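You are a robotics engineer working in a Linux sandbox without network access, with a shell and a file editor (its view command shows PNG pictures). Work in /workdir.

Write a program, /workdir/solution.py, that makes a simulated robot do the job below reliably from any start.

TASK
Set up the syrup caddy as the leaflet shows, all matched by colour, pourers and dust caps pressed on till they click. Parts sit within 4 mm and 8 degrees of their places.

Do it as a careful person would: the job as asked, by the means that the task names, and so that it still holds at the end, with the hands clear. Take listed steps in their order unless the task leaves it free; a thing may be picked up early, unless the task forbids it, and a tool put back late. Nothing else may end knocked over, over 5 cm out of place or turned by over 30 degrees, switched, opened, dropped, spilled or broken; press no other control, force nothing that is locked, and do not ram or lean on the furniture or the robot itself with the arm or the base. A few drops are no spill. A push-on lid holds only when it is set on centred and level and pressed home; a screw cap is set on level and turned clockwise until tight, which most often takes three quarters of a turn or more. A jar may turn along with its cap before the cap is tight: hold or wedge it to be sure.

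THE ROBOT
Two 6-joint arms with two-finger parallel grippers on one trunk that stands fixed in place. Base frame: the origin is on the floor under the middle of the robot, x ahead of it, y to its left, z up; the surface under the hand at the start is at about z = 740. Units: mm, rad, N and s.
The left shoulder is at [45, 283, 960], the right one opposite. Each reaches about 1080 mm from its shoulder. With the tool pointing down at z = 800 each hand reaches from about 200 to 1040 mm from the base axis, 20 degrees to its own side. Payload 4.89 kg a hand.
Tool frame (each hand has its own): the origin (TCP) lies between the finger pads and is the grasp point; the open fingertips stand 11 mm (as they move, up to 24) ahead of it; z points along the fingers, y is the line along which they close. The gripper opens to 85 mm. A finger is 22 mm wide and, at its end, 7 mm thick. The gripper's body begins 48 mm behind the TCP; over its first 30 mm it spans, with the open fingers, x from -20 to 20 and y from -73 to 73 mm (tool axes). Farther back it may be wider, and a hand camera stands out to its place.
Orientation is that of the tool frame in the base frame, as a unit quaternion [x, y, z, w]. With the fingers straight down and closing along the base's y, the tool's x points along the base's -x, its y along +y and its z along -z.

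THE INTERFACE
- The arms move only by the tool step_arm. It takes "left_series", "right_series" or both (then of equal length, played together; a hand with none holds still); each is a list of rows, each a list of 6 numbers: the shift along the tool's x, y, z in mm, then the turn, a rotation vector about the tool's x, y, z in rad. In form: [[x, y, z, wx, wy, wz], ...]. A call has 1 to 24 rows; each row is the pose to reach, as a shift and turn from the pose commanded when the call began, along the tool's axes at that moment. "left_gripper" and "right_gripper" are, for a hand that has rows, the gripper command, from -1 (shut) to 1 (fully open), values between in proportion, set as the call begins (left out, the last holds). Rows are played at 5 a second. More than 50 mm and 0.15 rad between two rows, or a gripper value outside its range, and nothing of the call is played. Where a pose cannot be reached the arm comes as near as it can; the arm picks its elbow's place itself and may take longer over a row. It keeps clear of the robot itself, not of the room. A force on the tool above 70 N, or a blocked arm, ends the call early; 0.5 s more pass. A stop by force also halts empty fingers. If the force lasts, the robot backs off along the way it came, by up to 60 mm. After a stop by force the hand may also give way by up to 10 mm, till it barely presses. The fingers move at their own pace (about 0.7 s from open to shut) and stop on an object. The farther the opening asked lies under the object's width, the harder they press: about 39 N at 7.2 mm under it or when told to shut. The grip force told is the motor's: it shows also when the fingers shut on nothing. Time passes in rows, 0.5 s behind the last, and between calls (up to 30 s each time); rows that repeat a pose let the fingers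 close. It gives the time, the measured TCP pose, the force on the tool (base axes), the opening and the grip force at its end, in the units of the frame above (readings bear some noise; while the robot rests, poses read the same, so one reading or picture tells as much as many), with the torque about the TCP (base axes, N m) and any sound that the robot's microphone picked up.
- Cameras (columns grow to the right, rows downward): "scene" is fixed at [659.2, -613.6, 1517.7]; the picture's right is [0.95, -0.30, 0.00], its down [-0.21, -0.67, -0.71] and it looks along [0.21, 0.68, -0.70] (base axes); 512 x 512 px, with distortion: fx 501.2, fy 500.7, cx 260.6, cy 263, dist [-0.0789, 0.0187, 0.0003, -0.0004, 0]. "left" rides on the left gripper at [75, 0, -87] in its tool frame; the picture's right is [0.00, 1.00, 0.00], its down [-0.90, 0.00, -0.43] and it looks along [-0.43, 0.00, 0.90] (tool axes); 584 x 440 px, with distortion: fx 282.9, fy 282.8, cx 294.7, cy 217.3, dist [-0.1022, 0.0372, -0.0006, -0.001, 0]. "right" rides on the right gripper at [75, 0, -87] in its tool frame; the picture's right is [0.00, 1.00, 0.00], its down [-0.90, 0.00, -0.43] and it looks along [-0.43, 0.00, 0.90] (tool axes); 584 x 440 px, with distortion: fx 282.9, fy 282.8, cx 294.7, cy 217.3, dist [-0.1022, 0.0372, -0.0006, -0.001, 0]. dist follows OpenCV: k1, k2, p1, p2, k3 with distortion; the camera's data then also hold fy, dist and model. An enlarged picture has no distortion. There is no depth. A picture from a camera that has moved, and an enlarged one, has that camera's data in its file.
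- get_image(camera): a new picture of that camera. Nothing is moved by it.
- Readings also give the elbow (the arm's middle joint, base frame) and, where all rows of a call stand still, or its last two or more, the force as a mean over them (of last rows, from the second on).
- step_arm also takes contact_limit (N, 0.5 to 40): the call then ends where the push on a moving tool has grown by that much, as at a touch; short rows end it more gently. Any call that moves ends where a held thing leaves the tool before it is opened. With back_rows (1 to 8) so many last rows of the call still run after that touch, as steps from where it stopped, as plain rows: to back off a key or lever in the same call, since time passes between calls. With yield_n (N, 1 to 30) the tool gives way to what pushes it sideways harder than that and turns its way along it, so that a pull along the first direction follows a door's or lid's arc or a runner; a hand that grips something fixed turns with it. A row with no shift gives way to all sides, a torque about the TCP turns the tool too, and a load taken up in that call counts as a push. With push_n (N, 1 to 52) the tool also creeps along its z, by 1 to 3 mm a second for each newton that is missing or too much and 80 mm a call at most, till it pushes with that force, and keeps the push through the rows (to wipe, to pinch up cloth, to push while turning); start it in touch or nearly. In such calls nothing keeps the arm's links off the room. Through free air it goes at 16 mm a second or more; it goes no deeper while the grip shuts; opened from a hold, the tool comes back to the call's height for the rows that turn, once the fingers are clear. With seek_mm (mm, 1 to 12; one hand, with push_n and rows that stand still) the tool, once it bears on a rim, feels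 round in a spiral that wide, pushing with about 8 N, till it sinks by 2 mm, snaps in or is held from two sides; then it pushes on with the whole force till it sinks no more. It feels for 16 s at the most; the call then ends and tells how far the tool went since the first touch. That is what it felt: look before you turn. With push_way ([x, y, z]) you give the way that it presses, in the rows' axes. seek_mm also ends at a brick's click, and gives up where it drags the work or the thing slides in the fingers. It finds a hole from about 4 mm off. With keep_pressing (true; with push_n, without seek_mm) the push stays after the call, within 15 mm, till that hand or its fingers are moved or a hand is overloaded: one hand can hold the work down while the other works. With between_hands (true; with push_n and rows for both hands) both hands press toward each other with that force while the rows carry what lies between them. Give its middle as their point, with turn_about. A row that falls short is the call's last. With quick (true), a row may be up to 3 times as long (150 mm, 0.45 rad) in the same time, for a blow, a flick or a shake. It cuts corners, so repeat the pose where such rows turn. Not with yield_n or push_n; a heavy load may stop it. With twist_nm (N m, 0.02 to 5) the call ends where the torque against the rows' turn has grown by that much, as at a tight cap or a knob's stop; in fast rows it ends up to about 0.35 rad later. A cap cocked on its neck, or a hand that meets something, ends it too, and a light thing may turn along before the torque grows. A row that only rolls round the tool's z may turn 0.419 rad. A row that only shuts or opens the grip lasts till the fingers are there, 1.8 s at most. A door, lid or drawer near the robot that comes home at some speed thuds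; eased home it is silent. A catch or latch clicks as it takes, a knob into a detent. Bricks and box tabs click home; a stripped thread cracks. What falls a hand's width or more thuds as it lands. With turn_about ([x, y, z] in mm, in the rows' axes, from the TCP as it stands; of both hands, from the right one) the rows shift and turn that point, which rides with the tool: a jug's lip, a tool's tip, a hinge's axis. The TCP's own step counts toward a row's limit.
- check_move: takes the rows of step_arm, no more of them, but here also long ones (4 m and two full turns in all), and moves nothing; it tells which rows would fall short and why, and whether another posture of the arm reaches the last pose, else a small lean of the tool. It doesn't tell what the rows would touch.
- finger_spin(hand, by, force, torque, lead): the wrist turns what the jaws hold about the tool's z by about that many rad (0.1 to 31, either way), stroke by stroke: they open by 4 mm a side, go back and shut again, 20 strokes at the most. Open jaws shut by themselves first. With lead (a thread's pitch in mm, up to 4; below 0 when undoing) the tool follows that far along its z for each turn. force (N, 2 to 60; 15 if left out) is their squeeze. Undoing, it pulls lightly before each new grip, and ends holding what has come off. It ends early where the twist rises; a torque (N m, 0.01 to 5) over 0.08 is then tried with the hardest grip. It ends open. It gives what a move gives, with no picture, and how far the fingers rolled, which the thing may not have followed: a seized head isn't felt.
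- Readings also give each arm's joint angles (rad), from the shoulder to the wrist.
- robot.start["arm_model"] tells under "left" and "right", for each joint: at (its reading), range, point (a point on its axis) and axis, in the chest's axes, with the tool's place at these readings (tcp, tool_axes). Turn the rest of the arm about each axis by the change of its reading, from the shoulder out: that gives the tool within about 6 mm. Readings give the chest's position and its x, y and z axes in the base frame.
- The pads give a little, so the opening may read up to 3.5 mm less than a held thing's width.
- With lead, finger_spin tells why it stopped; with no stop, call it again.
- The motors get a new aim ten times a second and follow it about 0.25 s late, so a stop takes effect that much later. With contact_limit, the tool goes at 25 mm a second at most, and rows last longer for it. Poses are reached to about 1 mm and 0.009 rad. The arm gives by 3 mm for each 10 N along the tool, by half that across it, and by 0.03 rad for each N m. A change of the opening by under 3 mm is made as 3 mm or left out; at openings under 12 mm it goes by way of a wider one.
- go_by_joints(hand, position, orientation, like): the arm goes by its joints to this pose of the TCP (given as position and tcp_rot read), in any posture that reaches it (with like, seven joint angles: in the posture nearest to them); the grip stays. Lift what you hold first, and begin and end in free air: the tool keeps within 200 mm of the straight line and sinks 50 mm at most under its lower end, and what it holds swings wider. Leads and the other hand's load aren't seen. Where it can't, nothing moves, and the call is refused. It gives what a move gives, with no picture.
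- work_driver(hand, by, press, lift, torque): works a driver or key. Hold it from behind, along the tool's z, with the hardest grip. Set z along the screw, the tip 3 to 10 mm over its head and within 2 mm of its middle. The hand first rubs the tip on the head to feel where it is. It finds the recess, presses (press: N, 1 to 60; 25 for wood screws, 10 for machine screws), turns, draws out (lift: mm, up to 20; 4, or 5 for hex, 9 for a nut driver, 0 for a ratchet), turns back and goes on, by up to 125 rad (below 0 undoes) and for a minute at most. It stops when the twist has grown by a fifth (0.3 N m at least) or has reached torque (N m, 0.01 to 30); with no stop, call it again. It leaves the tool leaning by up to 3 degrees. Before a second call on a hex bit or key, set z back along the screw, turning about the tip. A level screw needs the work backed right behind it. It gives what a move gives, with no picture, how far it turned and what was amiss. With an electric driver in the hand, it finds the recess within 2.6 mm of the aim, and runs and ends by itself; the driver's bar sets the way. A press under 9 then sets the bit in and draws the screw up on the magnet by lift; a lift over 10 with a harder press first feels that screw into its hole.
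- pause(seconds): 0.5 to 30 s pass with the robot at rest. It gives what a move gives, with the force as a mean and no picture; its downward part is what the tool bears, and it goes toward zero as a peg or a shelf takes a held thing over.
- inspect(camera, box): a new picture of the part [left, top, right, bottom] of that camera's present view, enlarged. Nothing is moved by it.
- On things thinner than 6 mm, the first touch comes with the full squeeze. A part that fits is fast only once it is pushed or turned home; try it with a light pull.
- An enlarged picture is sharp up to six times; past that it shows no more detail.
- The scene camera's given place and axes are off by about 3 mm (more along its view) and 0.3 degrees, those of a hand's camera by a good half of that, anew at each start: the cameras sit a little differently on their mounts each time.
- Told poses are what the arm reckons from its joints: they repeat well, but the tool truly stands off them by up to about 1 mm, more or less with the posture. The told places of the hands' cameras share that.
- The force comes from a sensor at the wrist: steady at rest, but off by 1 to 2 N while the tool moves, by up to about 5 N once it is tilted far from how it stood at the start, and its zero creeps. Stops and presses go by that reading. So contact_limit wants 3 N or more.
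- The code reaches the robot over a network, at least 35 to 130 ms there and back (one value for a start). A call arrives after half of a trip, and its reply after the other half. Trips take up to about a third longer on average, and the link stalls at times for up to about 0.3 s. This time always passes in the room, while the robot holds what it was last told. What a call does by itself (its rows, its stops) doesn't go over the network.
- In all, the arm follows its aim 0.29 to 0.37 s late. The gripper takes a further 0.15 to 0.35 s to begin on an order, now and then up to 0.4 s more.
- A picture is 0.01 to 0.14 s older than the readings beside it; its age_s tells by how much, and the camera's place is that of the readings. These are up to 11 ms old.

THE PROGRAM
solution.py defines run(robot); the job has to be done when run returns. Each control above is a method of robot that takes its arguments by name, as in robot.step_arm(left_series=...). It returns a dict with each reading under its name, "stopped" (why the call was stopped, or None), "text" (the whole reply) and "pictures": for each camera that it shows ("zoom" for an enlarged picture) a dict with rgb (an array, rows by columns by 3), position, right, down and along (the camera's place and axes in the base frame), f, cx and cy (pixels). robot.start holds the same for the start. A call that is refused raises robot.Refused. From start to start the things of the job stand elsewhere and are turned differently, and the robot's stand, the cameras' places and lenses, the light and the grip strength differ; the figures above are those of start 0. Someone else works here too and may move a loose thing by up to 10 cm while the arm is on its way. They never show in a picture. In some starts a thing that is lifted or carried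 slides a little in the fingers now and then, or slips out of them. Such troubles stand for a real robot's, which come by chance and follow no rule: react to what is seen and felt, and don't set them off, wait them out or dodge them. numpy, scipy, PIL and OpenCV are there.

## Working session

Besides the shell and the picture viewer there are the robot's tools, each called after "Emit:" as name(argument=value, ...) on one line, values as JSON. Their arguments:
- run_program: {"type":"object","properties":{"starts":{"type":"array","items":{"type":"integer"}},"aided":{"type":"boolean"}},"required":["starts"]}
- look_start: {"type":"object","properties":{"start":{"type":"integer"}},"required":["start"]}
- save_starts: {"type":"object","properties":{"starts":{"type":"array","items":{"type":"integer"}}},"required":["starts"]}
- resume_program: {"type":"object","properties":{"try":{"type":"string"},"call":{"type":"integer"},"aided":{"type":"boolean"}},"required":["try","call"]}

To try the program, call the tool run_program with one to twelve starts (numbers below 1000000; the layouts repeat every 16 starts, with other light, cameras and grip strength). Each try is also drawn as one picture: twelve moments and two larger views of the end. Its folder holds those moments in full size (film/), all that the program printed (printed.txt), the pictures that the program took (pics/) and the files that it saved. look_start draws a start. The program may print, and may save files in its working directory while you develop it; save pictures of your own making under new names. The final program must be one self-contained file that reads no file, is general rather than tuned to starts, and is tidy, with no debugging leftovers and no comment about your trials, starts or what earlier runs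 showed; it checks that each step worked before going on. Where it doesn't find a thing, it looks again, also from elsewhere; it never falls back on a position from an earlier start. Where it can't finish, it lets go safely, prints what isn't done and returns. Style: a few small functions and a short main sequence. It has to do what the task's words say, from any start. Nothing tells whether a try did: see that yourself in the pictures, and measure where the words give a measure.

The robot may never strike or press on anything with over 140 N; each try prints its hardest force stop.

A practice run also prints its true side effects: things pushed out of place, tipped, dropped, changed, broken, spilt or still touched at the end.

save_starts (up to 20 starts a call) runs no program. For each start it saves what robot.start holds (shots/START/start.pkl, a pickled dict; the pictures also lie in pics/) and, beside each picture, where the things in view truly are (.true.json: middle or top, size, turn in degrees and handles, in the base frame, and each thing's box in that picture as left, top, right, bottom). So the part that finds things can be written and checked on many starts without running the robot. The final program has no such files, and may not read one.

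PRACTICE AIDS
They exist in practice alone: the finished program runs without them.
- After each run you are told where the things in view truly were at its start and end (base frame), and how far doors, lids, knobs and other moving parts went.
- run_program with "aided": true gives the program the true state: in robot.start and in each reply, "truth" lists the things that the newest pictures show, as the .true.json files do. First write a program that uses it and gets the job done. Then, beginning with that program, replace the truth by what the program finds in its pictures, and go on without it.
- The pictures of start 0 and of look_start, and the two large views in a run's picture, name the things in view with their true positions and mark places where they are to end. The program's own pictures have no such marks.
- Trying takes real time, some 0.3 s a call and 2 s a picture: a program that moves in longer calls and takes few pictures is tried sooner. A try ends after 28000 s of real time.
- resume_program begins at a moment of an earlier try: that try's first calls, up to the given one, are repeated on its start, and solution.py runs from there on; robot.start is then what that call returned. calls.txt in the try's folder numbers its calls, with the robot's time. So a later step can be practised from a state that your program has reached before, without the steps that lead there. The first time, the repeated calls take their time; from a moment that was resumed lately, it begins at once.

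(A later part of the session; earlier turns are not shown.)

View /workdir/pics/a.png

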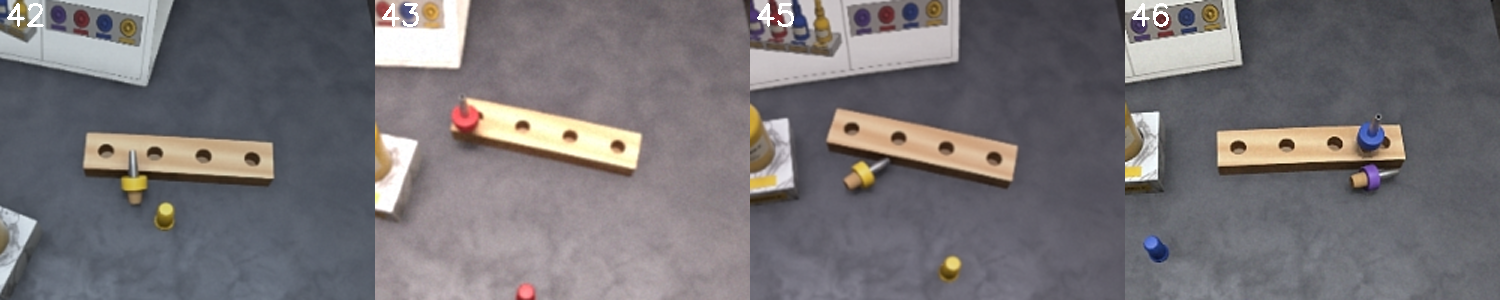

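```bash
cd /workdir && wc -l src/* && cat src/a_head.py src/b_view.py src/c_find.py
```

```text
  210 src/a_head.py
  159 src/b_view.py
  150 src/c_find.py
  174 src/d_hand.py
  133 src/e_plan.py
  173 src/f_scene.py
  235 src/g_job.py
 1234 total
"""Sets up the syrup caddy: bottles into their wells, then pourers, then dust caps.

Units are mm, N and degrees. A pose is a pair (p, R): a place and a matrix of axes in the base frame.
Every part is round: its p is the middle of its foot, and its z axis runs from foot to top.
A hand's posture is (x, y, z, heading, tilt): its fingers close level and lean toward the heading by the tilt.
"""
from contextlib import suppress
from copy import copy
from dataclasses import dataclass
from functools import cached_property
from itertools import permutations, product

import cv2
import numpy as np
from scipy.ndimage import maximum_filter1d
from scipy.optimize import least_squares, minimize
from scipy.spatial.transform import Rotation

UP = np.array([0.0, 0.0, 1.0])
TABLE, TABLE_FRONT = 740.0, 580.0
CELL = 2.5
TABLE_GRID = np.stack(np.meshgrid(np.arange(TABLE_FRONT, 1300, CELL), np.arange(-520, 760, CELL), indexing="ij"), -1)

DISC = np.array([spot for spot in product(np.linspace(-1, 1, 31), repeat=2) if np.hypot(*spot) <= 1])

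# Range of hue, and least saturation.
COLOURS = {"purple": (248, 300, 0.22), "red": (335, 375, 0.33), "blue": (206, 244, 0.33), "yellow": (40, 66, 0.36)}
BEECH = (18, 48, 0.18)

# The share of a model's edges that a picture has to bear out.
BORNE_OUT = 0.42

# The caddy's own frame lies in its top; x points from the colour tags to the wells.
CADDY_HALF, CADDY_HEIGHT = (46.0, 165.0), 34.0
CADDY_BODY = np.array(list(product((-46.0, 46.0), (-165.0, 165.0), (-CADDY_HEIGHT, 0.0))))
WELL_ROW, WELL_X, WELL_RADIUS, WELL_DEPTH = (120.0, 40.0, -40.0, -120.0), 6.0, 27.5, 24.0
TAG_X, TAG_HALF = -34.0, (6.5, 26.0)
RACK_FLOOR, RACK_TOP = TABLE + 6, TABLE + 22
GROUNDS = (TABLE, RACK_TOP, TABLE + CADDY_HEIGHT)
LEAFLET_SLOPE = 1.8
LABEL_HEIGHTS, LABEL_HALF_ANGLE = np.arange(46.0, 68.0), 69.0


@dataclass(eq=False)
class Kind:
    name: str
    profile: list    # (radius, height) from foot to top
    coloured: slice  # the stretch of the profile that has the syrup's colour
    rims: list       # its sharp circles
    stands: list     # the ways in which it can stand, as (angle from upright, height of the ground)
    lies: list       # angles from upright at which it lies, flat or propped up
    width: float     # across the place where it is gripped upright
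    grip: float      # the height of the pads' lowest corner then
    waist: float     # the height at which it is gripped when it has fallen over
    slack: float     # how far from there it may be gripped then
    seat: float      # the height of its foot over the foot of what it goes on
    entry: float     # how far it slides in till it sits

    @property
    def height(self):
        return self.profile[-1][1]

    def radius_at(self, height):
        r, h = np.array(self.profile).T
        return np.interp(height, h, r, left=-1, right=-1)

    @cached_property
    def rings(self):
        return np.array([circle(r, h * UP, 16)[:, :3] for r, h in self.profile])


BOTTLE = Kind("bottle",
              [(24.5, 0), (26, 2), (26, 80), (25.2, 85), (23, 89), (13, 100), (13, 111.9), (14.2, 112), (14.2, 118)],
              slice(None), [(14.2, 118), (10.15, 118)], [(0, TABLE)], [91, 65], 28, 102, 52, 24, 0, WELL_DEPTH)
POURER = Kind("pourer",
              [(7, 0), (8.3, 3.5), (8.8, 15.9), (14, 16), (15, 17), (15, 29), (14, 30),
               (6.1, 30.1), (5.4, 46), (4.2, 57), (3.45, 60)],
              slice(3, 7), [(3.45, 60), (2.55, 60)], [(0, RACK_FLOOR), (0, TABLE)], [93, 65, 40], 30, 18, 23, 0, 102, 16)
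CAP = Kind("dust cap",
           [(11.4, 0), (11.4, 2.5), (9.5, 4.5), (9.2, 33.2), (7.05, 37), (0.1, 38)],
           slice(None), [(7.05, 37)], [(0, TABLE), (180, TABLE)], [93, 55], 19, 8, 20, 0, 30, 30)
KINDS = (BOTTLE, POURER, CAP)


@dataclass(eq=False)
class Part:
    kind: Kind
    colour: str
    pose: tuple = None
    clicked: bool = False
    done: bool = False
    steps: int = 0
    setbacks: int = 0

    def __str__(self):
        return f"the {self.colour} {self.kind.name}"


class Setback(Exception):
    """A step did not work."""


# ---------------------------------------------------------------- geometry

def unit(v):
    return v / np.maximum(np.linalg.norm(v, axis=-1, keepdims=True), 1e-9)


def turned(vector):
    """The rotation about this vector by its length."""
    return Rotation.from_rotvec(vector, degrees=True).as_matrix()


def heading_of(v):
    return np.degrees(np.arctan2(v[1], v[0]))


def lean_of(pose):
    return np.degrees(np.arccos(np.clip(pose[1][2, 2], -1, 1)))


def is_upright(pose):
    return lean_of(pose) < 20


def level(heading):
    a = np.radians(heading)
    return np.stack([np.cos(a), np.sin(a), 0 * a], -1)


def wrap(angle):
    return (angle + 180) % 360 - 180


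def placed(pose, points):
    """Points of a thing's own frame in the base frame."""
    return pose[0] + points @ pose[1].T


def cell_of(points):
    """The index of the table's map under these points."""
    cells = np.clip(np.round((points[..., :2] - TABLE_GRID[0, 0]) / CELL), 0, np.subtract(TABLE_GRID.shape[:2], 1))
    return tuple(np.moveaxis(cells.astype(int), -1, 0))


def box(*spans):
    return np.array(list(product(*spans)), float)


def circle(radius, centre, count):
    """Points and tangents of a level circle."""
    spoke = level(np.linspace(0, 360, count, endpoint=False))
    return np.hstack([centre + radius * spoke, np.cross(UP, spoke)])


def rectangle(centre, half):
    """Points and tangents of a level rectangle, away from its corners."""
    rows = [(side * half[0], y, 0, 0, 1, 0) for side in (-1, 1) for y in np.arange(3 - half[1], half[1] - 2, 4)]
    rows += [(x, side * half[1], 0, 1, 0, 0) for side in (-1, 1) for x in np.arange(3 - half[0], half[0] - 2, 3)]
    return np.array(rows) + np.r_[centre, 0, 0, 0]


def resting(kind, spot, heading=0.0, lean=0.0, ground=TABLE):
    """The pose of a part that rests on the ground with its waist over the spot, leaning toward the heading."""
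    R = turned(heading * UP) @ turned([0, lean, 0])
    lowest = min(h * R[2, 2] - r * abs(R[2, 0]) for r, h in kind.profile)
    return np.r_[spot[:2] - kind.waist * R[:2, 2], ground - lowest], R


def pieces(rings):
    """A round thing as convex pieces."""
    return list(np.concatenate([rings[:-1], rings[1:]], 1))


def solids_of(kind, pose):
    return pieces(placed(pose, kind.rings))


def inside(kind, points, margin=0.0):
    """Which points, given in the part's own frame, lie within it."""
    return np.hypot(points[..., 0], points[..., 1]) < kind.radius_at(points[..., 2]) + margin


def part_edges(kind, eye):
    """Points and tangents of the outline and rims that an eye sees, all in the part's own frame."""
    rows = []
    for (r0, h0), (r1, h1) in zip(kind.profile, kind.profile[1:]):
        limb = (r0 + (r1 - r0) / (h1 - h0) * (eye[2] - h0)) / max(np.hypot(*eye[:2]), 1e-6)
        for side in (-1, 1) if abs(limb) < 1 else ():
            spoke = level(heading_of(eye) + side * np.degrees(np.arccos(limb)))
            rows += [np.r_[np.interp(h, (h0, h1), (r0, r1)) * spoke + h * UP, unit((r1 - r0) * spoke + (h1 - h0) * UP)]
                     for h in np.arange(h0 + 1, h1, 1.5)]
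    rows = [np.reshape(rows, (-1, 6))]
    for r, h in kind.profile:
        ring = circle(r, h * UP, int(16 + 2.5 * r))
        behind = unit(eye - ring[:, :3])[:, None] * np.array([-1.5, -3, -6])[:, None]
        if (r, h) not in kind.rims and r > 1:
            rows.append(ring[~inside(kind, ring[:, None, :3] + behind).any(1)])
    rows = np.vstack(rows + [circle(r, h * UP, int(16 + 2.5 * r)) for r, h in kind.rims])
    before = unit(eye - rows[:, :3])[:, None] * np.geomspace(1.5, 130, 24)[:, None]
    return rows[~inside(kind, rows[:, None, :3] + before, -0.05).any(1)]


def caddy_edges(_eye):
    rows = [rectangle((0, 0, 0), CADDY_HALF)]
    rows += [circle(WELL_RADIUS, np.array([WELL_X, y, 0]), 40) for y in WELL_ROW]
    rows += [rectangle((TAG_X, y, 0.5), TAG_HALF) for y in WELL_ROW]
    return np.vstack(rows)


# ---------------------------------------------------------------- pictures

class View:
    """A picture with its camera. mount is the camera's measured offset from its told place."""

    def __init__(self, picture, mount):
        told = np.array([picture["right"], picture["down"], picture["along"]], float).T
        self.p = np.array(picture["position"], float) + told @ mount[:3]
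        self.R = Rotation.from_matrix(told).as_matrix() @ turned(mount[3:])
        self.lens = np.array([[picture["f"], 0, picture["cx"]],
                              [0, picture.get("fy", picture["f"]), picture["cy"]], [0, 0, 1]])
        self.dist = np.array(picture.get("dist", np.zeros(5)), float)
        self.rgb = np.asarray(picture["rgb"], np.float32)
        self.free = np.pad(np.ones(np.subtract(self.rgb.shape[:2], 6), np.float32), 3)

    def without(self, solids):
        """The same view with what these convex solids hide left out."""
        view = copy(self)
        view.free = self.free.copy()
        for solid in solids:
            cv2.fillConvexPoly(view.free, cv2.convexHull(np.int32(self.project(solid).round())), 0)
        return view

    def project(self, points):
        q = (points - self.p) @ self.R
        x, y = np.moveaxis(np.clip(q[..., :2] / np.maximum(q[..., 2:], 1), -2, 2), -1, 0)
        k1, k2, p1, p2, k3 = self.dist
        r2 = x * x + y * y
        gain = 1 + r2 * (k1 + r2 * (k2 + r2 * k3))
        bent = np.stack([x * gain + 2 * p1 * x * y + p2 * (r2 + 2 * x * x),
                         y * gain + 2 * p2 * x * y + p1 * (r2 + 2 * y * y)], -1)
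        return bent * np.diag(self.lens)[:2] + self.lens[:2, 2]

    def on_plane(self, pixels, z):
        """Where the rays through these pixels meet the level plane at height z."""
        flat = cv2.undistortPoints(np.reshape(pixels, (-1, 1, 2)).astype(float), self.lens, self.dist)[:, 0]
        rays = np.c_[flat, np.ones(len(flat))] @ self.R.T
        return self.p + rays * (z - self.p[2]) / np.minimum(rays[:, 2:], -1e-3)

    def scale(self, point):
        """Pixels to the millimetre at this point."""
        return self.lens[0, 0] / max((point - self.p) @ self.R[:, 2], 1)

    def sees(self, points):
        return read(self.free, self.project(points)) > 0.9

    @cached_property
    def tensor(self):
        soft = cv2.GaussianBlur(16 * np.sqrt(self.rgb), (0, 0), 1.0)
        gx, gy = (cv2.Sobel(soft, -1, dx, 1 - dx, scale=1 / 8) for dx in (1, 0))
        return np.dstack([(gx * gx).mean(2), (gx * gy).mean(2), (gy * gy).mean(2)])

    @cached_property
    def balanced(self):
        """The picture in multiples of the table's grey."""
        points = np.insert(TABLE_GRID[:170:4, 60:-60:4], 2, TABLE, -1)
        grey = read(self.rgb, self.project(points))[self.sees(points)]
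        return cv2.GaussianBlur(self.rgb, (0, 0), 0.6) / np.maximum(np.median(grey, 0), 1)

    @cached_property
    def white(self):
        return np.clip((self.balanced.min(2) - 1.05) / 0.6, 0, 1)

    @cached_property
    def colours(self):
        return {name: self.mask(*shade) for name, shade in COLOURS.items()}

    def mask(self, low, high, least):
        hue, saturation, value = cv2.split(cv2.cvtColor(self.balanced, cv2.COLOR_RGB2HSV))
        return np.float32(((hue - low) % 360 < high - low) & (saturation > least) & (value > 0.45))

    def edge_strength(self, pixels, normals):
        xx, xy, yy = np.moveaxis(read(self.tensor, pixels), -1, 0)
        nx, ny = normals[:, :1], normals[:, 1:]
        across, along = xx * nx * nx + 2 * xy * nx * ny + yy * ny * ny, xx * ny * ny - 2 * xy * nx * ny + yy * nx * nx
        return np.sqrt(np.maximum(across - 3 * along, 0))


def read(image, pixels):
    """The image's values at an array of pixels."""
    grid = np.float32(pixels).reshape(len(pixels), -1, 2)
    return cv2.remap(image, grid, None, cv2.INTER_LINEAR).reshape(pixels.shape[:-1] + image.shape[2:])


def match_edges(view, edges, pose, reach, together):
    """Pairs the model's edges with the picture's, within reach mm: all by one shift, or each by its own."""
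    p, R = pose
    rows = edges((view.p - p) @ R)
    rows = rows[view.sees(p + rows[:, :3] @ R.T)]
    if len(rows) < 12:
        return np.zeros((0, 3)), np.zeros((0, 2)), np.zeros((0, 2)), np.zeros(0)
    points = p + rows[:, :3] @ R.T
    pixels = view.project(points)
    normals = unit(view.project(points + 0.1 * rows[:, 3:] @ R.T) - pixels) @ [[0, 1], [-1, 0]]
    span = max(reach * view.scale(points.mean(0)), 1.5)
    if together:
        steps = np.linspace(-span, span, 2 * int(min(span, 30)) + 1)
        shifts = np.array(list(product(steps, steps)))
        strength = view.edge_strength(pixels[:, None] + shifts, normals)
        shift = shifts[(strength / (strength + 4)).sum(0).argmax()]
        return rows[:, :3], pixels + shift, normals, np.ones(len(rows))
    steps = np.linspace(-span - 0.25, span + 0.25, 8 * int(span) + 5)
    strength = view.edge_strength(pixels[:, None] + steps[:, None] * normals[:, None], normals)
    peaks = (strength[:, 1:-1] > strength[:, :-2]) & (strength[:, 1:-1] >= strength[:, 2:])
    merit = peaks * strength[:, 1:-1]
    best = (merit / (merit + 4) * np.exp(-(steps[1:-1] / span) ** 2)).argmax(1)
    weights = np.clip((merit[np.arange(len(rows)), best] - 1) / 3, 0, 1)
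    return rows[:, :3], pixels + steps[best + 1, None] * normals, normals, weights


def fit_edges(views, edges, place, spread, reaches):
    """Finds the offsets x, each within three times its spread, for which the pose place(x, view) fits the pictures.

    Also gives the share of the model's edges that the pictures bear out.
    """
    def offsets(u):
        return 3 * np.tanh(u / 3) * spread

    def misses(u):
        poses = [place(offsets(u), view) for view in views]
        return np.concatenate([((view.project(placed(pose, local)) - found) * normals).sum(1)
                               for view, pose, (local, found, normals, _) in zip(views, poses, pairs)])

    u = np.zeros(len(spread))
    for count, reach in enumerate(reaches):
        pairs = [match_edges(view, edges, place(offsets(u), view), reach, count == 0) for view in views]
        weights = np.concatenate([pair[3] for pair in pairs])
        if not len(weights):
            return offsets(u), 0.0
        for tolerance in (2, 1, 0.8) if count else (np.inf,):
            trust = np.sqrt(weights / (1 + (misses(u) / tolerance) ** 2))
            u = least_squares(lambda u: np.r_[misses(u) * trust, u], u, method="lm", max_nfev=40).x
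    return offsets(u), float(np.mean((np.abs(misses(u)) < 1.3) & (weights > 0.2)))


def fit_pose(views, edges, pose, spread, reaches, pivot=0.0, axes=np.eye(3)):
    """Refines a pose by shifts and turns along the given axes, turning about the point pivot mm up its own z."""
    def place(x, _view=None):
        R = turned(axes @ x[3:]) @ pose[1]
        return pose[0] + axes @ x[:3] + pivot * (pose[1][:, 2] - R[:, 2]), R

    x, share = fit_edges(views, edges, place, spread, reaches)
    return place(x), share


def fit_part(views, kind, pose, spread, reaches, axes=np.eye(3)):
    return fit_pose(views, lambda eye: part_edges(kind, eye), pose, spread, reaches, kind.waist, axes)


def fit_mount(views, caddy):
    """The offset of a hand's camera on its mount, and the caddy's pose, from several views of the caddy."""
    def place(x, view):
        back = view.R @ turned(-x[7:]) @ view.R.T
        return view.p + back @ (caddy[0] + x[:3] - view.p - view.R @ x[4:7]), back @ turned(x[3] * UP) @ caddy[1]

    x, share = fit_edges(views, caddy_edges, place, np.array([20, 20, 0.05, 5, 2, 2, 2, 0.2, 0.2, 0.2]), (12, 4, 2, 1, 1))
    return x[4:], (caddy[0] + x[:3], turned(x[3] * UP) @ caddy[1]), share


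# ---------------------------------------------------------------- finding things

def from_above(view, mask, z):
    """A mask as a map of the level plane at height z: 1 where it is set, -1 where it isn't, 0 where that is unseen."""
    points = np.insert(TABLE_GRID, 2, z, -1)
    return (2 * read(mask, view.project(points)) - 1) * view.sees(points)


def find_caddy(views):
    """The caddy's pose, and the share of its edges that the pictures bear out."""
    white = sum(from_above(view, view.white, TABLE + CADDY_HEIGHT) for view in views)
    offsets = TABLE_GRID[:161, :161] - TABLE_GRID[80, 80]
    guesses = []
    for heading in range(-90, 90, 3):
        beyond = (np.abs(offsets @ turned(heading * UP)[:2, :2]) - CADDY_HALF).max(-1)
        match = cv2.filter2D(white, -1, np.select([beyond < 0, beyond < 25], [1.0, -1.3]), borderType=cv2.BORDER_CONSTANT)
        guesses.append((match.max(), heading, np.r_[TABLE_GRID.reshape(-1, 2)[match.argmax()], TABLE + CADDY_HEIGHT]))
    _, heading, middle = max(guesses, key=lambda guess: guess[0])
    fits = [fit_pose(views, caddy_edges, (middle, turned((heading + turn) * UP)), (20, 20, 0, 0, 0, 5), (15, 6, 4, 2, 1))
            for turn in (-2, 0, 2, 178, 180, 182)]
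    return max(fits, key=lambda fit: fit[1])


def read_tags(views, caddy):
    """The colours of the wells in their order."""
    tags = [placed(caddy, box(TAG_X + np.arange(-3, 4), y + np.arange(-20, 21, 2), [0])) for y in WELL_ROW]
    votes = [{colour: sum((read(view.colours[colour], view.project(tag)) * view.sees(tag)).mean() for view in views)
              for colour in COLOURS} for tag in tags]
    order = max(permutations(COLOURS), key=lambda order: sum(vote[c] for vote, c in zip(votes, order)))
    if sum(vote[c] > 0.3 for vote, c in zip(votes, order)) < len(order) - 1:
        raise Setback("the colour tags can't be read")
    return order


def footprint(maps):
    """The cells of the table's map that large convex things cover in all the views that see them."""
    votes = 0
    for seen in maps:
        cells = cv2.morphologyEx(np.uint8(seen > 0.5), cv2.MORPH_OPEN, np.ones((3, 3)))
        for outline in cv2.findContours(cells, cv2.RETR_EXTERNAL, cv2.CHAIN_APPROX_SIMPLE)[0]:
            if cv2.contourArea(outline) > 250:
                cv2.fillConvexPoly(cells, cv2.convexHull(outline), 2)
        votes += np.where(cells == 2, 1, -len(maps) * (seen < -0.5))
    return votes > 0


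def leaning_back(cells):
    """The heights of the leaflet over these cells of the table's map: it leans back from its front edge."""
    _, patches, sizes, _ = cv2.connectedComponentsWithStats(np.uint8(cells))
    if len(sizes) < 2:
        return np.zeros(cells.shape)
    cells = patches == 1 + sizes[1:, cv2.CC_STAT_AREA].argmax()
    depths = [TABLE_GRID @ back for back in level(np.arange(-45, 46))[:, :2]]
    depth = min((depth - depth[cells].min() for depth in depths), key=lambda depth: depth[cells].mean())
    return cells * (TABLE + 5 + LEAFLET_SLOPE * depth)


def overlap(view, part, pose):
    """How well the part's shape at this pose matches its colour in the view, and how much of it is in sight."""
    pixels = view.project(placed(pose, part.kind.rings[part.kind.coloured]))
    low, high = np.int32(pixels.min((0, 1))) - 4, np.int32(pixels.max((0, 1))) + 6
    shape = np.zeros((high - low)[::-1], np.uint8)
    for piece in pieces(np.int32(16 * (pixels - low))):
        cv2.fillConvexPoly(shape, cv2.convexHull(piece), 1, shift=4)
    window = np.ix_(*[np.arange(low[i], high[i]).clip(0, view.free.shape[1 - i] - 1) for i in (1, 0)])
    colour = view.colours[part.colour][window]
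    free = view.free[window] * (1 + colour - sum(mask[window] for mask in view.colours.values()))
    either = np.maximum(shape, colour * cv2.dilate(shape, np.ones((9, 9))))
    return (shape * colour * free).sum() / max((either * free).sum(), 1), (shape * free).sum() / max(shape.sum(), 1)


def likeness(views, part, pose, unseen=0.0):
    """The overlap over all views; it goes toward the value unseen where the part would be hidden."""
    match, sight = np.array([overlap(view, part, pose) for view in views]).T
    return (match @ sight + 0.25 * unseen) / (sight.sum() + 0.25)


def guess_poses(views, part, grounds):
    """The likeliest standing and lying poses of a part, with their likeness, from the patches of its colour.

    grounds has, for each height at which the part can rest, the cells of the table's map where it can.
    """
    def pose(x):
        return resting(part.kind, x, 4 * x[2], lean, ground)

    def misfit(x):
        return -likeness(views, part, pose(x))

    guesses = []
    for lean, ground in [part.kind.stands[0]] + [(part.kind.lies[0], ground) for ground in grounds]:
        allowed, height, starts = grounds.get(ground, grounds[TABLE]), placed(pose(np.zeros(3)), part.kind.waist * UP)[2], []
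        for view in views:
            _, _, sizes, middles = cv2.connectedComponentsWithStats(np.uint8(view.colours[part.colour] * view.free))
            spots = view.on_plane(middles, height)[1:][sizes[1:, cv2.CC_STAT_AREA] > 15, :2]
            starts += [min((np.r_[spot, heading / 4] for heading in range(0, 360 if lean else 1, 30)), key=misfit)
                       for spot in spots if allowed[cell_of(spot)]]
        for x in sorted(starts, key=misfit)[:4]:
            simplex = x + np.vstack([np.zeros(3), 5 * np.eye(3)])
            best = minimize(misfit, x, method="Nelder-Mead", options={"initial_simplex": simplex, "maxfev": 50})
            middle = placed(pose(best.x), part.kind.waist * UP)
            if allowed[cell_of(middle)]:
                guesses.append((0.1 * (lean == 0) - best.fun, pose(best.x)))
    return [(merit, guess) for merit, guess in guesses
            if not any(other > merit and np.linalg.norm(better[0] - guess[0]) < 4 for other, better in guesses)]


def fit_stance(views, kind, guess):
    """The pose that fits best among the ways in which a part can rest about as guessed, and its share of edges."""
    spot, heading, reaches = placed(guess, kind.waist * UP), heading_of(guess[1][:, 2]), (9, 4, 2, 1, 0.5)

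    def fit_fallen(turn, lean):
        def place(x, view=views[0]):
            p, R = resting(kind, spot[:2] + x[:2], heading + turn + x[2], lean + x[3], ground + x[4])
            return p + x[5:] * (view is not views[0]), R  # two cameras never quite agree

        x, share = fit_edges(views, lambda eye: part_edges(kind, eye), place, np.array([8, 8, 15, 8, 1, 1, 1, 1]), reaches)
        return place(x), share

    if abs(guess[1][2, 2]) > 0.94:
        high = is_upright(guess) and guess[0][2] > RACK_FLOOR + 2
        poses = [guess] if high else [resting(kind, spot, 0, *stand) for stand in kind.stands]
        fits = [fit_part(views, kind, pose, (8, 8, 0.4, 0, 0, 0), reaches) for pose in poses]
    else:
        ground = min(GROUNDS, key=lambda z: abs(z - placed(guess, kind.rings)[..., 2].min()))
        fits = [fit_fallen(turn, lean) for turn in (-25, 0, 25, 155, 180, 205) for lean in kind.lies]
    return max(fits, key=lambda fit: fit[1])


def read_label(views, pose):
    """The heading of a bottle's label, and by how much it may be off: roughly by its paleness, finely by its ends."""
    around = np.arange(0.0, 360.0)
    spokes = level(around)
    wall = pose[0] + 26 * spokes[:, None] + np.r_[LABEL_HEIGHTS, LABEL_HEIGHTS[-1] + 7][:, None] * UP
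    pale, border = np.zeros((2, len(around)))
    for view in views:
        rgb = read(cv2.GaussianBlur(view.rgb, (0, 0), 1.0), view.project(wall)) + 5
        seen = (spokes @ level(heading_of(view.p - pose[0])) > 0.5) & view.sees(wall).all(1)
        tint = rgb / rgb.mean(-1, keepdims=True) - 1
        vividness = (tint[:, -1] ** 2).sum(1)
        kept = (tint[:, -4:-1].mean(1) * tint[:, -1]).sum(1) / np.maximum(vividness, 1e-3)
        pale += np.clip((0.45 - kept) / 0.15, -1, 1) * seen * (vividness > 0.06)
        step = np.linalg.norm(np.log(np.roll(rgb, 1, 0) / np.roll(rgb, -1, 0)), axis=-1)
        border += np.percentile(step, 25, axis=1) * seen
    within = LABEL_HALF_ANGLE - np.abs(wrap(around[:, None] - around))
    merit = np.clip(within, -1, 1) @ pale + 50 * np.clip(1.5 - np.abs(within), 0, 1) @ border
    likely = merit > merit.max() - 4
    heading = heading_of(spokes[likely].sum(0))
    return heading, np.abs(wrap(around[likely] - heading)).max()
```

```bash
cd /workdir && cat src/d_hand.py src/e_plan.py
```

```text
# ---------------------------------------------------------------- the arms

SHOULDER = np.array([60.0, 420.0, 960.0])
CAMERA, CAMERA_PITCH = np.array([75.0, 0.0, -87.0]), 25.5
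PAD_HALF, WIDE_OPEN, FINGER_ROOM = 11.0, 85.0, 16.0
TRAVEL_HEIGHT, CARRY_PACE = 975.0, 15.0

# Postures of the left hand; the right one mirrors them.
PARKED = (420, 420, 1130, 60, 25)
LOOKOUTS = [(650, 150, 1090, 0, 40), (620, 330, 1090, 28, 35), (830, 150, 1130, 5, 25)]


def attitude(heading, tilt):
    return turned(heading * UP) @ turned([0, -tilt, 0]) @ np.diag([1.0, -1.0, -1.0])


def pose_of(posture):
    return posture[:3], attitude(*posture[3:])


def raised(posture, by):
    return posture + np.r_[by * UP, 0, 0]


def viewpoint(point, heading, tilt, distance, above):
    """The posture from which the hand's camera sees a point this many degrees above the picture's middle."""
    sight = turned([0, above - CAMERA_PITCH, 0]) @ UP
    return np.r_[point - attitude(heading, tilt) @ (CAMERA + distance * sight), heading, tilt]


def finger_tip(width):
    """How far the fingertips stand ahead of the TCP."""
    return np.sqrt(57.5 ** 2 - (width / 2 - 5.5) ** 2) - 33


def hand_points(width):
    """Points on the fingers, the gripper and its camera, in tool axes."""
    gap = width / 2
    layers = [(11, gap, gap + 8, finger_tip(width)), (11, gap, gap + 12, 10), (13, gap, gap + 17, -3),
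              (14, gap, gap + 26, -14), (16, gap, gap + 33, -25), (20, gap, gap + 38, -38), (20, 0, 70, -50),
              (20, 0, 73, -65), (38, 0, 45, -80), (42, 0, 45, -110), (42, 0, 45, -140), (45, 0, 45, -180)]
    points = [box((-x, 0, x), np.outer((-1, 1), np.linspace(inner, outer, 4)).ravel(), [z]) for x, inner, outer, z in layers]
    return np.vstack(points + [CAMERA + box((-20, 20), (-22, 0, 22), (-25, 5))])


def finger_solids(width):
    """What the gripper hides from its own camera, in tool axes."""
    gap, tip = width / 2 + 0.5, finger_tip(width)
    finger = [box((-12, 12), (gap, gap + 14), (-30, tip + 1)), box((-15, 15), (gap, gap + 34), (-50, tip - 40))]
    return finger + [solid * (1, -1, 1) for solid in finger] + [box((-21, 21), (-75, 75), (-78, -48))]


def wrist_of(side, pose):
    """The wrist's middle, and how far outward the arm's plane swings."""
    wrist = pose[0] - 242 * pose[1][:, 2]
    x, y, _ = wrist * (1, side, 1) - SHOULDER
    return wrist, np.degrees(np.arctan2(y, x) + np.arcsin(min(134 / np.hypot(x, y), 1)))


def arm_ease(side, posture):
    """1 where the arm takes this posture with room to spare, 0 at one of its limits, less beyond."""
    pose = _, R = pose_of(posture)
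    wrist, swing = wrist_of(side, pose)
    outward = level(side * (swing + 90))
    axis = unit(np.cross(R[:, 2], side * outward))
    forearm_end = wrist - 100 * axis + 134 * outward
    reach = 817 - np.linalg.norm(forearm_end * (1, side, 1) - SHOULDER)
    roll = np.degrees(np.arccos(np.clip(axis @ R[:, 0], -1, 1)))
    if (side * posture[3] - swing) % 360 > 215:
        roll = -roll
    fold = abs(R[:, 2] @ outward)
    over_table = max(forearm_end[2] - TABLE, TABLE_FRONT - max(forearm_end[0], wrist[0] - 100 * axis[0])) - 50
    return min(1, reach / 30, (roll - 6) / 8, (13 - swing) / 6, (0.8 - fold) / 0.08, over_table / 15)


def unwound(side, posture):
    """The posture with its heading counted so that no turn between two of them crosses the wrist's end stop."""
    return np.r_[posture[:3], side * ((side * posture[3] + 100) % 360 - 100), posture[4]]


class Hand:
    def __init__(self, robot, name):
        self.robot, self.name, self.side = robot, name, 1 if name == "left" else -1
        self.mount = np.zeros(6)
        self.part = self.held = self.held_width = None  # what it holds, and that thing's pose in tool axes
        self.heard = ""
        self.note(robot.start)
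        self.first_pose, self.first_view = self.pose, View(robot.start["pictures"][name], self.mount)

    def note(self, reply):
        p, R = np.array(reply[self.name + "_position"]), Rotation.from_quat(reply[self.name + "_tcp_rot"]).as_matrix()
        self.pose = p, R
        self.posture = np.r_[p, heading_of(R[:, 1]) + 90, np.degrees(np.arctan2(R[2, 0], -R[2, 2]))]
        self.width = reply[self.name + "_grip_width"]
        self.heard += reply.get("heard") or ""

    @property
    def load_pose(self):
        return placed(self.pose, self.held[0]), self.pose[1] @ self.held[1]

    def own(self, posture):
        return np.multiply(posture, (1.0, self.side, 1, self.side, 1))

    def play(self, poses, width=None, **options):
        """One call of step_arm; gives the reason if it was stopped."""
        p, R = self.pose
        options[self.name + "_series"] = [np.r_[(to - p) @ R, Rotation.from_matrix(R.T @ axes).as_rotvec()].tolist()
                                          for to, axes in poses]
        if width is not None:
            options[self.name + "_gripper"] = float(2 * min(width / WIDE_OPEN, 1) - 1)
        reply = self.robot.step_arm(**options)
        self.note(reply)
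        if self.part and (self.width < self.held_width - 5 or "left the tool" in (reply["stopped"] or "")):
            self.part = None
            raise Setback("it slipped in the fingers")
        return reply["stopped"]

    def follow(self, postures, pace=38.0, **options):
        """Moves through these postures by at most pace mm a row; tells whether a contact_limit ended the move."""
        corners = [unwound(self.side, posture) for posture in (self.posture, *postures)]
        poses = []
        for start, end in zip(corners, corners[1:]):
            rows = int(max(np.linalg.norm((end - start)[:3]) / pace, np.linalg.norm((end - start)[3:]) / 7)) + 1
            poses += [pose_of(posture) for posture in np.linspace(start, end, rows + 1)[1:]]
        for chunk in np.array_split(np.arange(len(poses)), (len(poses) + 22) // 23):
            rows = [poses[i] for i in (*chunk, chunk[-1])]
            stopped = self.play(rows, **options)
            if stopped and "contact_limit" in options:
                return True
            if stopped or np.linalg.norm(self.pose[0] - rows[-1][0]) > 10:
                raise Setback(f"the {self.name} arm didn't get there")
        return False

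    def travel(self, posture, width=None):
        """Moves the empty hand up, over everything and down."""
        if self.posture[2] < TRAVEL_HEIGHT - 10:
            self.follow([raised(self.posture, TRAVEL_HEIGHT - self.posture[2])], 25)
        if np.linalg.norm(self.posture - posture) > 3:
            self.follow([raised(posture, max(TRAVEL_HEIGHT - posture[2], 0))] * 2, width=width)
        if posture[2] < TRAVEL_HEIGHT:
            self.follow([posture], 25)

    def lower(self, posture):
        """Goes gently to the posture, or till it touches; gives the height that is left."""
        self.follow([posture], 4, contact_limit=5)
        return self.posture[2] - posture[2]

    def press(self, force, **options):
        self.play([self.pose] * 10, push_n=force, push_way=(-UP @ self.pose[1]).tolist(), **options)

    def set_fingers(self, width):
        self.play([self.pose] * 3, width)

    def let_go(self):
        width, self.part, self.held_width = self.held_width, None, None
        self.set_fingers(width + FINGER_ROOM)

    def view(self, picture):
        return View(picture, self.mount).without([placed(self.pose, solid) for solid in finger_solids(self.width)])

    def look(self):
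        return self.view(self.robot.get_image(camera=self.name)["pictures"][self.name])

    def zoom(self, points):
        """An enlarged view of these points, with no more than six pixels to the millimetre."""
        points = placed(self.first_pose, (points.reshape(-1, 3) - self.pose[0]) @ self.pose[1])
        pixels, size = self.first_view.project(points), np.array(self.first_view.free.shape[::-1])
        part = max(*(np.ptp(pixels, axis=0) + 30) / size, self.first_view.scale(points.mean(0)) / 6)
        half = size / 2 * np.clip(part, 1 / 6, 0.9)
        middle = np.clip((pixels.min(0) + pixels.max(0)) / 2, half, size - half)
        reply = self.robot.inspect(camera=self.name, box=[int(edge) for edge in np.r_[middle - half, middle + half]])
        return self.view(reply["pictures"]["zoom"])


# ---------------------------------------------------------------- planning

HEADINGS = np.arange(-21.0, 100.0, 3.0)
UPRIGHT_TILTS, TILT_RANGE = (28, 34, 40, 46, 52), (-35, 65)
BITE = 0.085  # how far the pads reach past an upright part's axis, for each degree of tilt


class Obstacles:
    """The heights of what stands on the table, grown by several margins."""
    MARGINS = (0, 2.5, 5, 7.5, 10, 12.5, 35)

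    def __init__(self, heights):
        discs = [cv2.getStructuringElement(cv2.MORPH_ELLIPSE, (2 * round(m / CELL) + 1,) * 2) for m in self.MARGINS]
        self.grown = {m: cv2.dilate(heights, disc) + m for m, disc in zip(self.MARGINS, discs)}

    def rise(self, points, margin):
        """How much higher each set of points must be to keep this margin."""
        return (self.grown[margin][cell_of(points)] - points[..., 2]).max(-1)

    def ease(self, side, posture, points):
        """As arm_ease, but the hand must also get down to the posture with room round these points of it."""
        points = placed(pose_of(posture), points)
        room = sum(self.rise(points, margin) < 0 for margin in self.MARGINS[:-1]) / 5 - 0.2
        from_above = arm_ease(side, raised(posture, max(TRAVEL_HEIGHT - posture[2], 45)))
        return min(arm_ease(side, posture), from_above + 0.2, room)

    def free_spot(self, near):
        room = CELL * cv2.distanceTransform(np.uint8(self.grown[0] < TABLE), cv2.DIST_L2, 5)
        merit = np.minimum(room, 90) - 0.25 * np.linalg.norm(TABLE_GRID - near, axis=-1)
        return np.r_[TABLE_GRID.reshape(-1, 2)[np.where(TABLE_GRID[..., 0] > 690, merit, -np.inf).argmax()], TABLE]


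@dataclass
class Move:
    ease: float
    hand: Hand
    pick: np.ndarray
    place: np.ndarray
    opening: float


def grip_on(kind, pose, heading, tilt, shift):
    """The posture that grips a part, the opening with which the fingers come, and the part's pose in tool axes."""
    R = attitude(heading, tilt)
    if is_upright(pose):
        width, room = kind.width, FINGER_ROOM
        p = placed(pose, kind.grip * UP) + BITE * tilt * level(heading) - R @ (-PAD_HALF, 0, finger_tip(width))
    else:
        waist = placed(pose, (kind.waist + shift) * UP)
        across = (placed(pose, kind.rings) - waist) @ R[:, 1]
        width, room = min(np.ptp(across), WIDE_OPEN), FINGER_ROOM / 2
        p = waist + R @ (0, (across.min() + across.max()) / 2, 10 - finger_tip(width))
        corners = placed((p, R), box((-PAD_HALF, PAD_HALF), [0], [finger_tip(min(width, 2 * kind.radius_at(kind.waist)))]))
        p[2] += max(placed(pose, kind.rings)[..., 2].min() + 2.5 - corners[:, 2].min(), 0)
    return np.r_[p, heading, tilt], min(width + room, WIDE_OPEN), ((pose[0] - p) @ R, R.T @ pose[1])


def posture_for(kind, held, spot, heading, tilt):
    """The posture that brings a held part's waist over the spot and its lowest point to the spot's height."""
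    R = attitude(heading, tilt)
    waist, surface = placed(held, kind.waist * UP) @ R.T, placed(held, kind.rings) @ R.T
    return np.r_[spot[:2] - waist[:2], spot[2] - surface[..., 2].min(), heading, tilt]


def grips_to_try(part, stand):
    """Rows of (heading at the pick or None for any, tilt at the pick, tilt at the place, shift along the part, risk)."""
    lean, heading = lean_of(part.pose), heading_of(part.pose[1][:, 2])
    tilts = range(TILT_RANGE[0], 56, 5)
    if lean < 20:
        rows = [(None, tilt, tilt, 0, 0) for tilt in UPRIGHT_TILTS]
    elif lean > 160:
        rows = [] if stand else [(None, tilt, tilt - 90, 0, 0) for tilt in tilts]
    elif stand:
        rows = [(heading, tilt, tilt + lean, 0, 0) for tilt in tilts]
    else:
        rows = [(heading + skew, tilt, tilt, shift, 2 * abs(np.sin(np.radians(skew))) + 0.02 * abs(shift))
                for skew, tilt, shift in product(range(0, 360, 15), tilts[::2], {0, part.kind.slack, -part.kind.slack})]
    return [row for row in rows if TILT_RANGE[0] <= row[2] <= TILT_RANGE[1]]


def plan_move(hands, part, spot, obstacles, turn=None, stand=True):
    """The easiest way to grip a part and bring it to the spot, turned about as asked and upright if stand is set."""
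    best, best_merit = Move(-np.inf, None, None, None, None), -np.inf
    for hand, (fixed, tilt, last_tilt, shift, risk) in product(hands, grips_to_try(part, stand)):
        headings = hand.side * HEADINGS
        grips = [grip_on(part.kind, part.pose, heading, tilt, shift) for heading in (headings if fixed is None else [fixed])]
        _, opening, held = grips[0]
        picks, points = np.array([grip[0] for grip in grips]), hand_points(opening)
        at_pick = np.array([obstacles.ease(hand.side, pick, points) for pick in picks])
        if at_pick.max() < 0 or opening >= WIDE_OPEN:
            continue
        places = [posture_for(part.kind, held, spot, heading, last_tilt) for heading in headings]
        at_place = np.array([obstacles.ease(hand.side, place, points) for place in places])
        ease = np.minimum(at_pick[:, None], at_place)
        merit = ease + 0.05 * (at_pick[:, None] + at_place) - 0.004 * abs(last_tilt - 40)
        merit -= 0.001 * (np.abs(hand.side * picks[:, 3:4] - 20) * (fixed is None) + np.abs(HEADINGS - 10))
        if turn is not None:
            short = wrap(turn - (headings - picks[:, 3:4]))
            merit = 0.2 * merit - 0.02 * np.maximum(np.abs(short), 1.5) - 10 * np.maximum(0.4 - ease, 0)
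        merit -= 2 * risk + 100 * (ease < 0)
        i, j = np.unravel_index(merit.argmax(), merit.shape)
        if merit[i, j] > best_merit:
            heading = headings[j] + (0 if turn is None else np.clip(short[i, j], -2, 2))
            best_merit = merit[i, j]
            best = Move(ease[i, j], hand, picks[i], posture_for(part.kind, held, spot, heading, last_tilt), opening)
    return best


def plan_route(hand, goal, obstacles):
    """A low way for a loaded hand to the goal, round what stands on the table or else over it."""
    start, goal = unwound(hand.side, hand.posture), unwound(hand.side, goal)
    points = np.vstack([hand_points(hand.held_width), placed(hand.held, hand.part.kind.rings).reshape(-1, 3)])
    steps = np.linspace(start, goal, 100)
    offsets = np.array([points @ attitude(*step[3:]).T for step in steps])
    floor = TABLE + 14 - offsets[..., 2].min(1)

    def by_way_of(via):
        corners = np.array([start[:2], via, goal[:2]])
        along = np.r_[0, np.cumsum(np.linalg.norm(np.diff(corners, axis=0), axis=1) + 1e-6)]
        way = np.c_[np.array([np.interp(np.linspace(0, along[-1], len(steps)), along, c) for c in corners.T]).T, floor]
        rise, wide_rise = (np.maximum(obstacles.rise(way[:, None] + offsets, margin), 0) for margin in (10, 35))
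        way[:, 2] += rise
        return along[-1] * np.mean(1 + 0.04 * rise + 0.01 * wide_rise), along[-1], np.c_[way, steps[:, 3:]]

    middle = (start[:2] + goal[:2]) / 2
    vias = [via for via in middle + box(range(-240, 121, 40), range(-280, 281, 40)) if via[0] > TABLE_FRONT + 110]
    ways = sorted(map(by_way_of, [middle] + vias), key=lambda way: way[0])
    _, length, way = next((way for way in ways if min(arm_ease(hand.side, q) for q in way[2][::4]) > 0), ways[0])
    rows = int(max(length / CARRY_PACE, np.linalg.norm((goal - start)[3:]) / 6)) + 2
    way[:, 2] = maximum_filter1d(way[:, 2], 2 * (len(way) // (rows - 1)) + 3)
    return way[np.linspace(0, len(way) - 1, rows).round().astype(int)]
```

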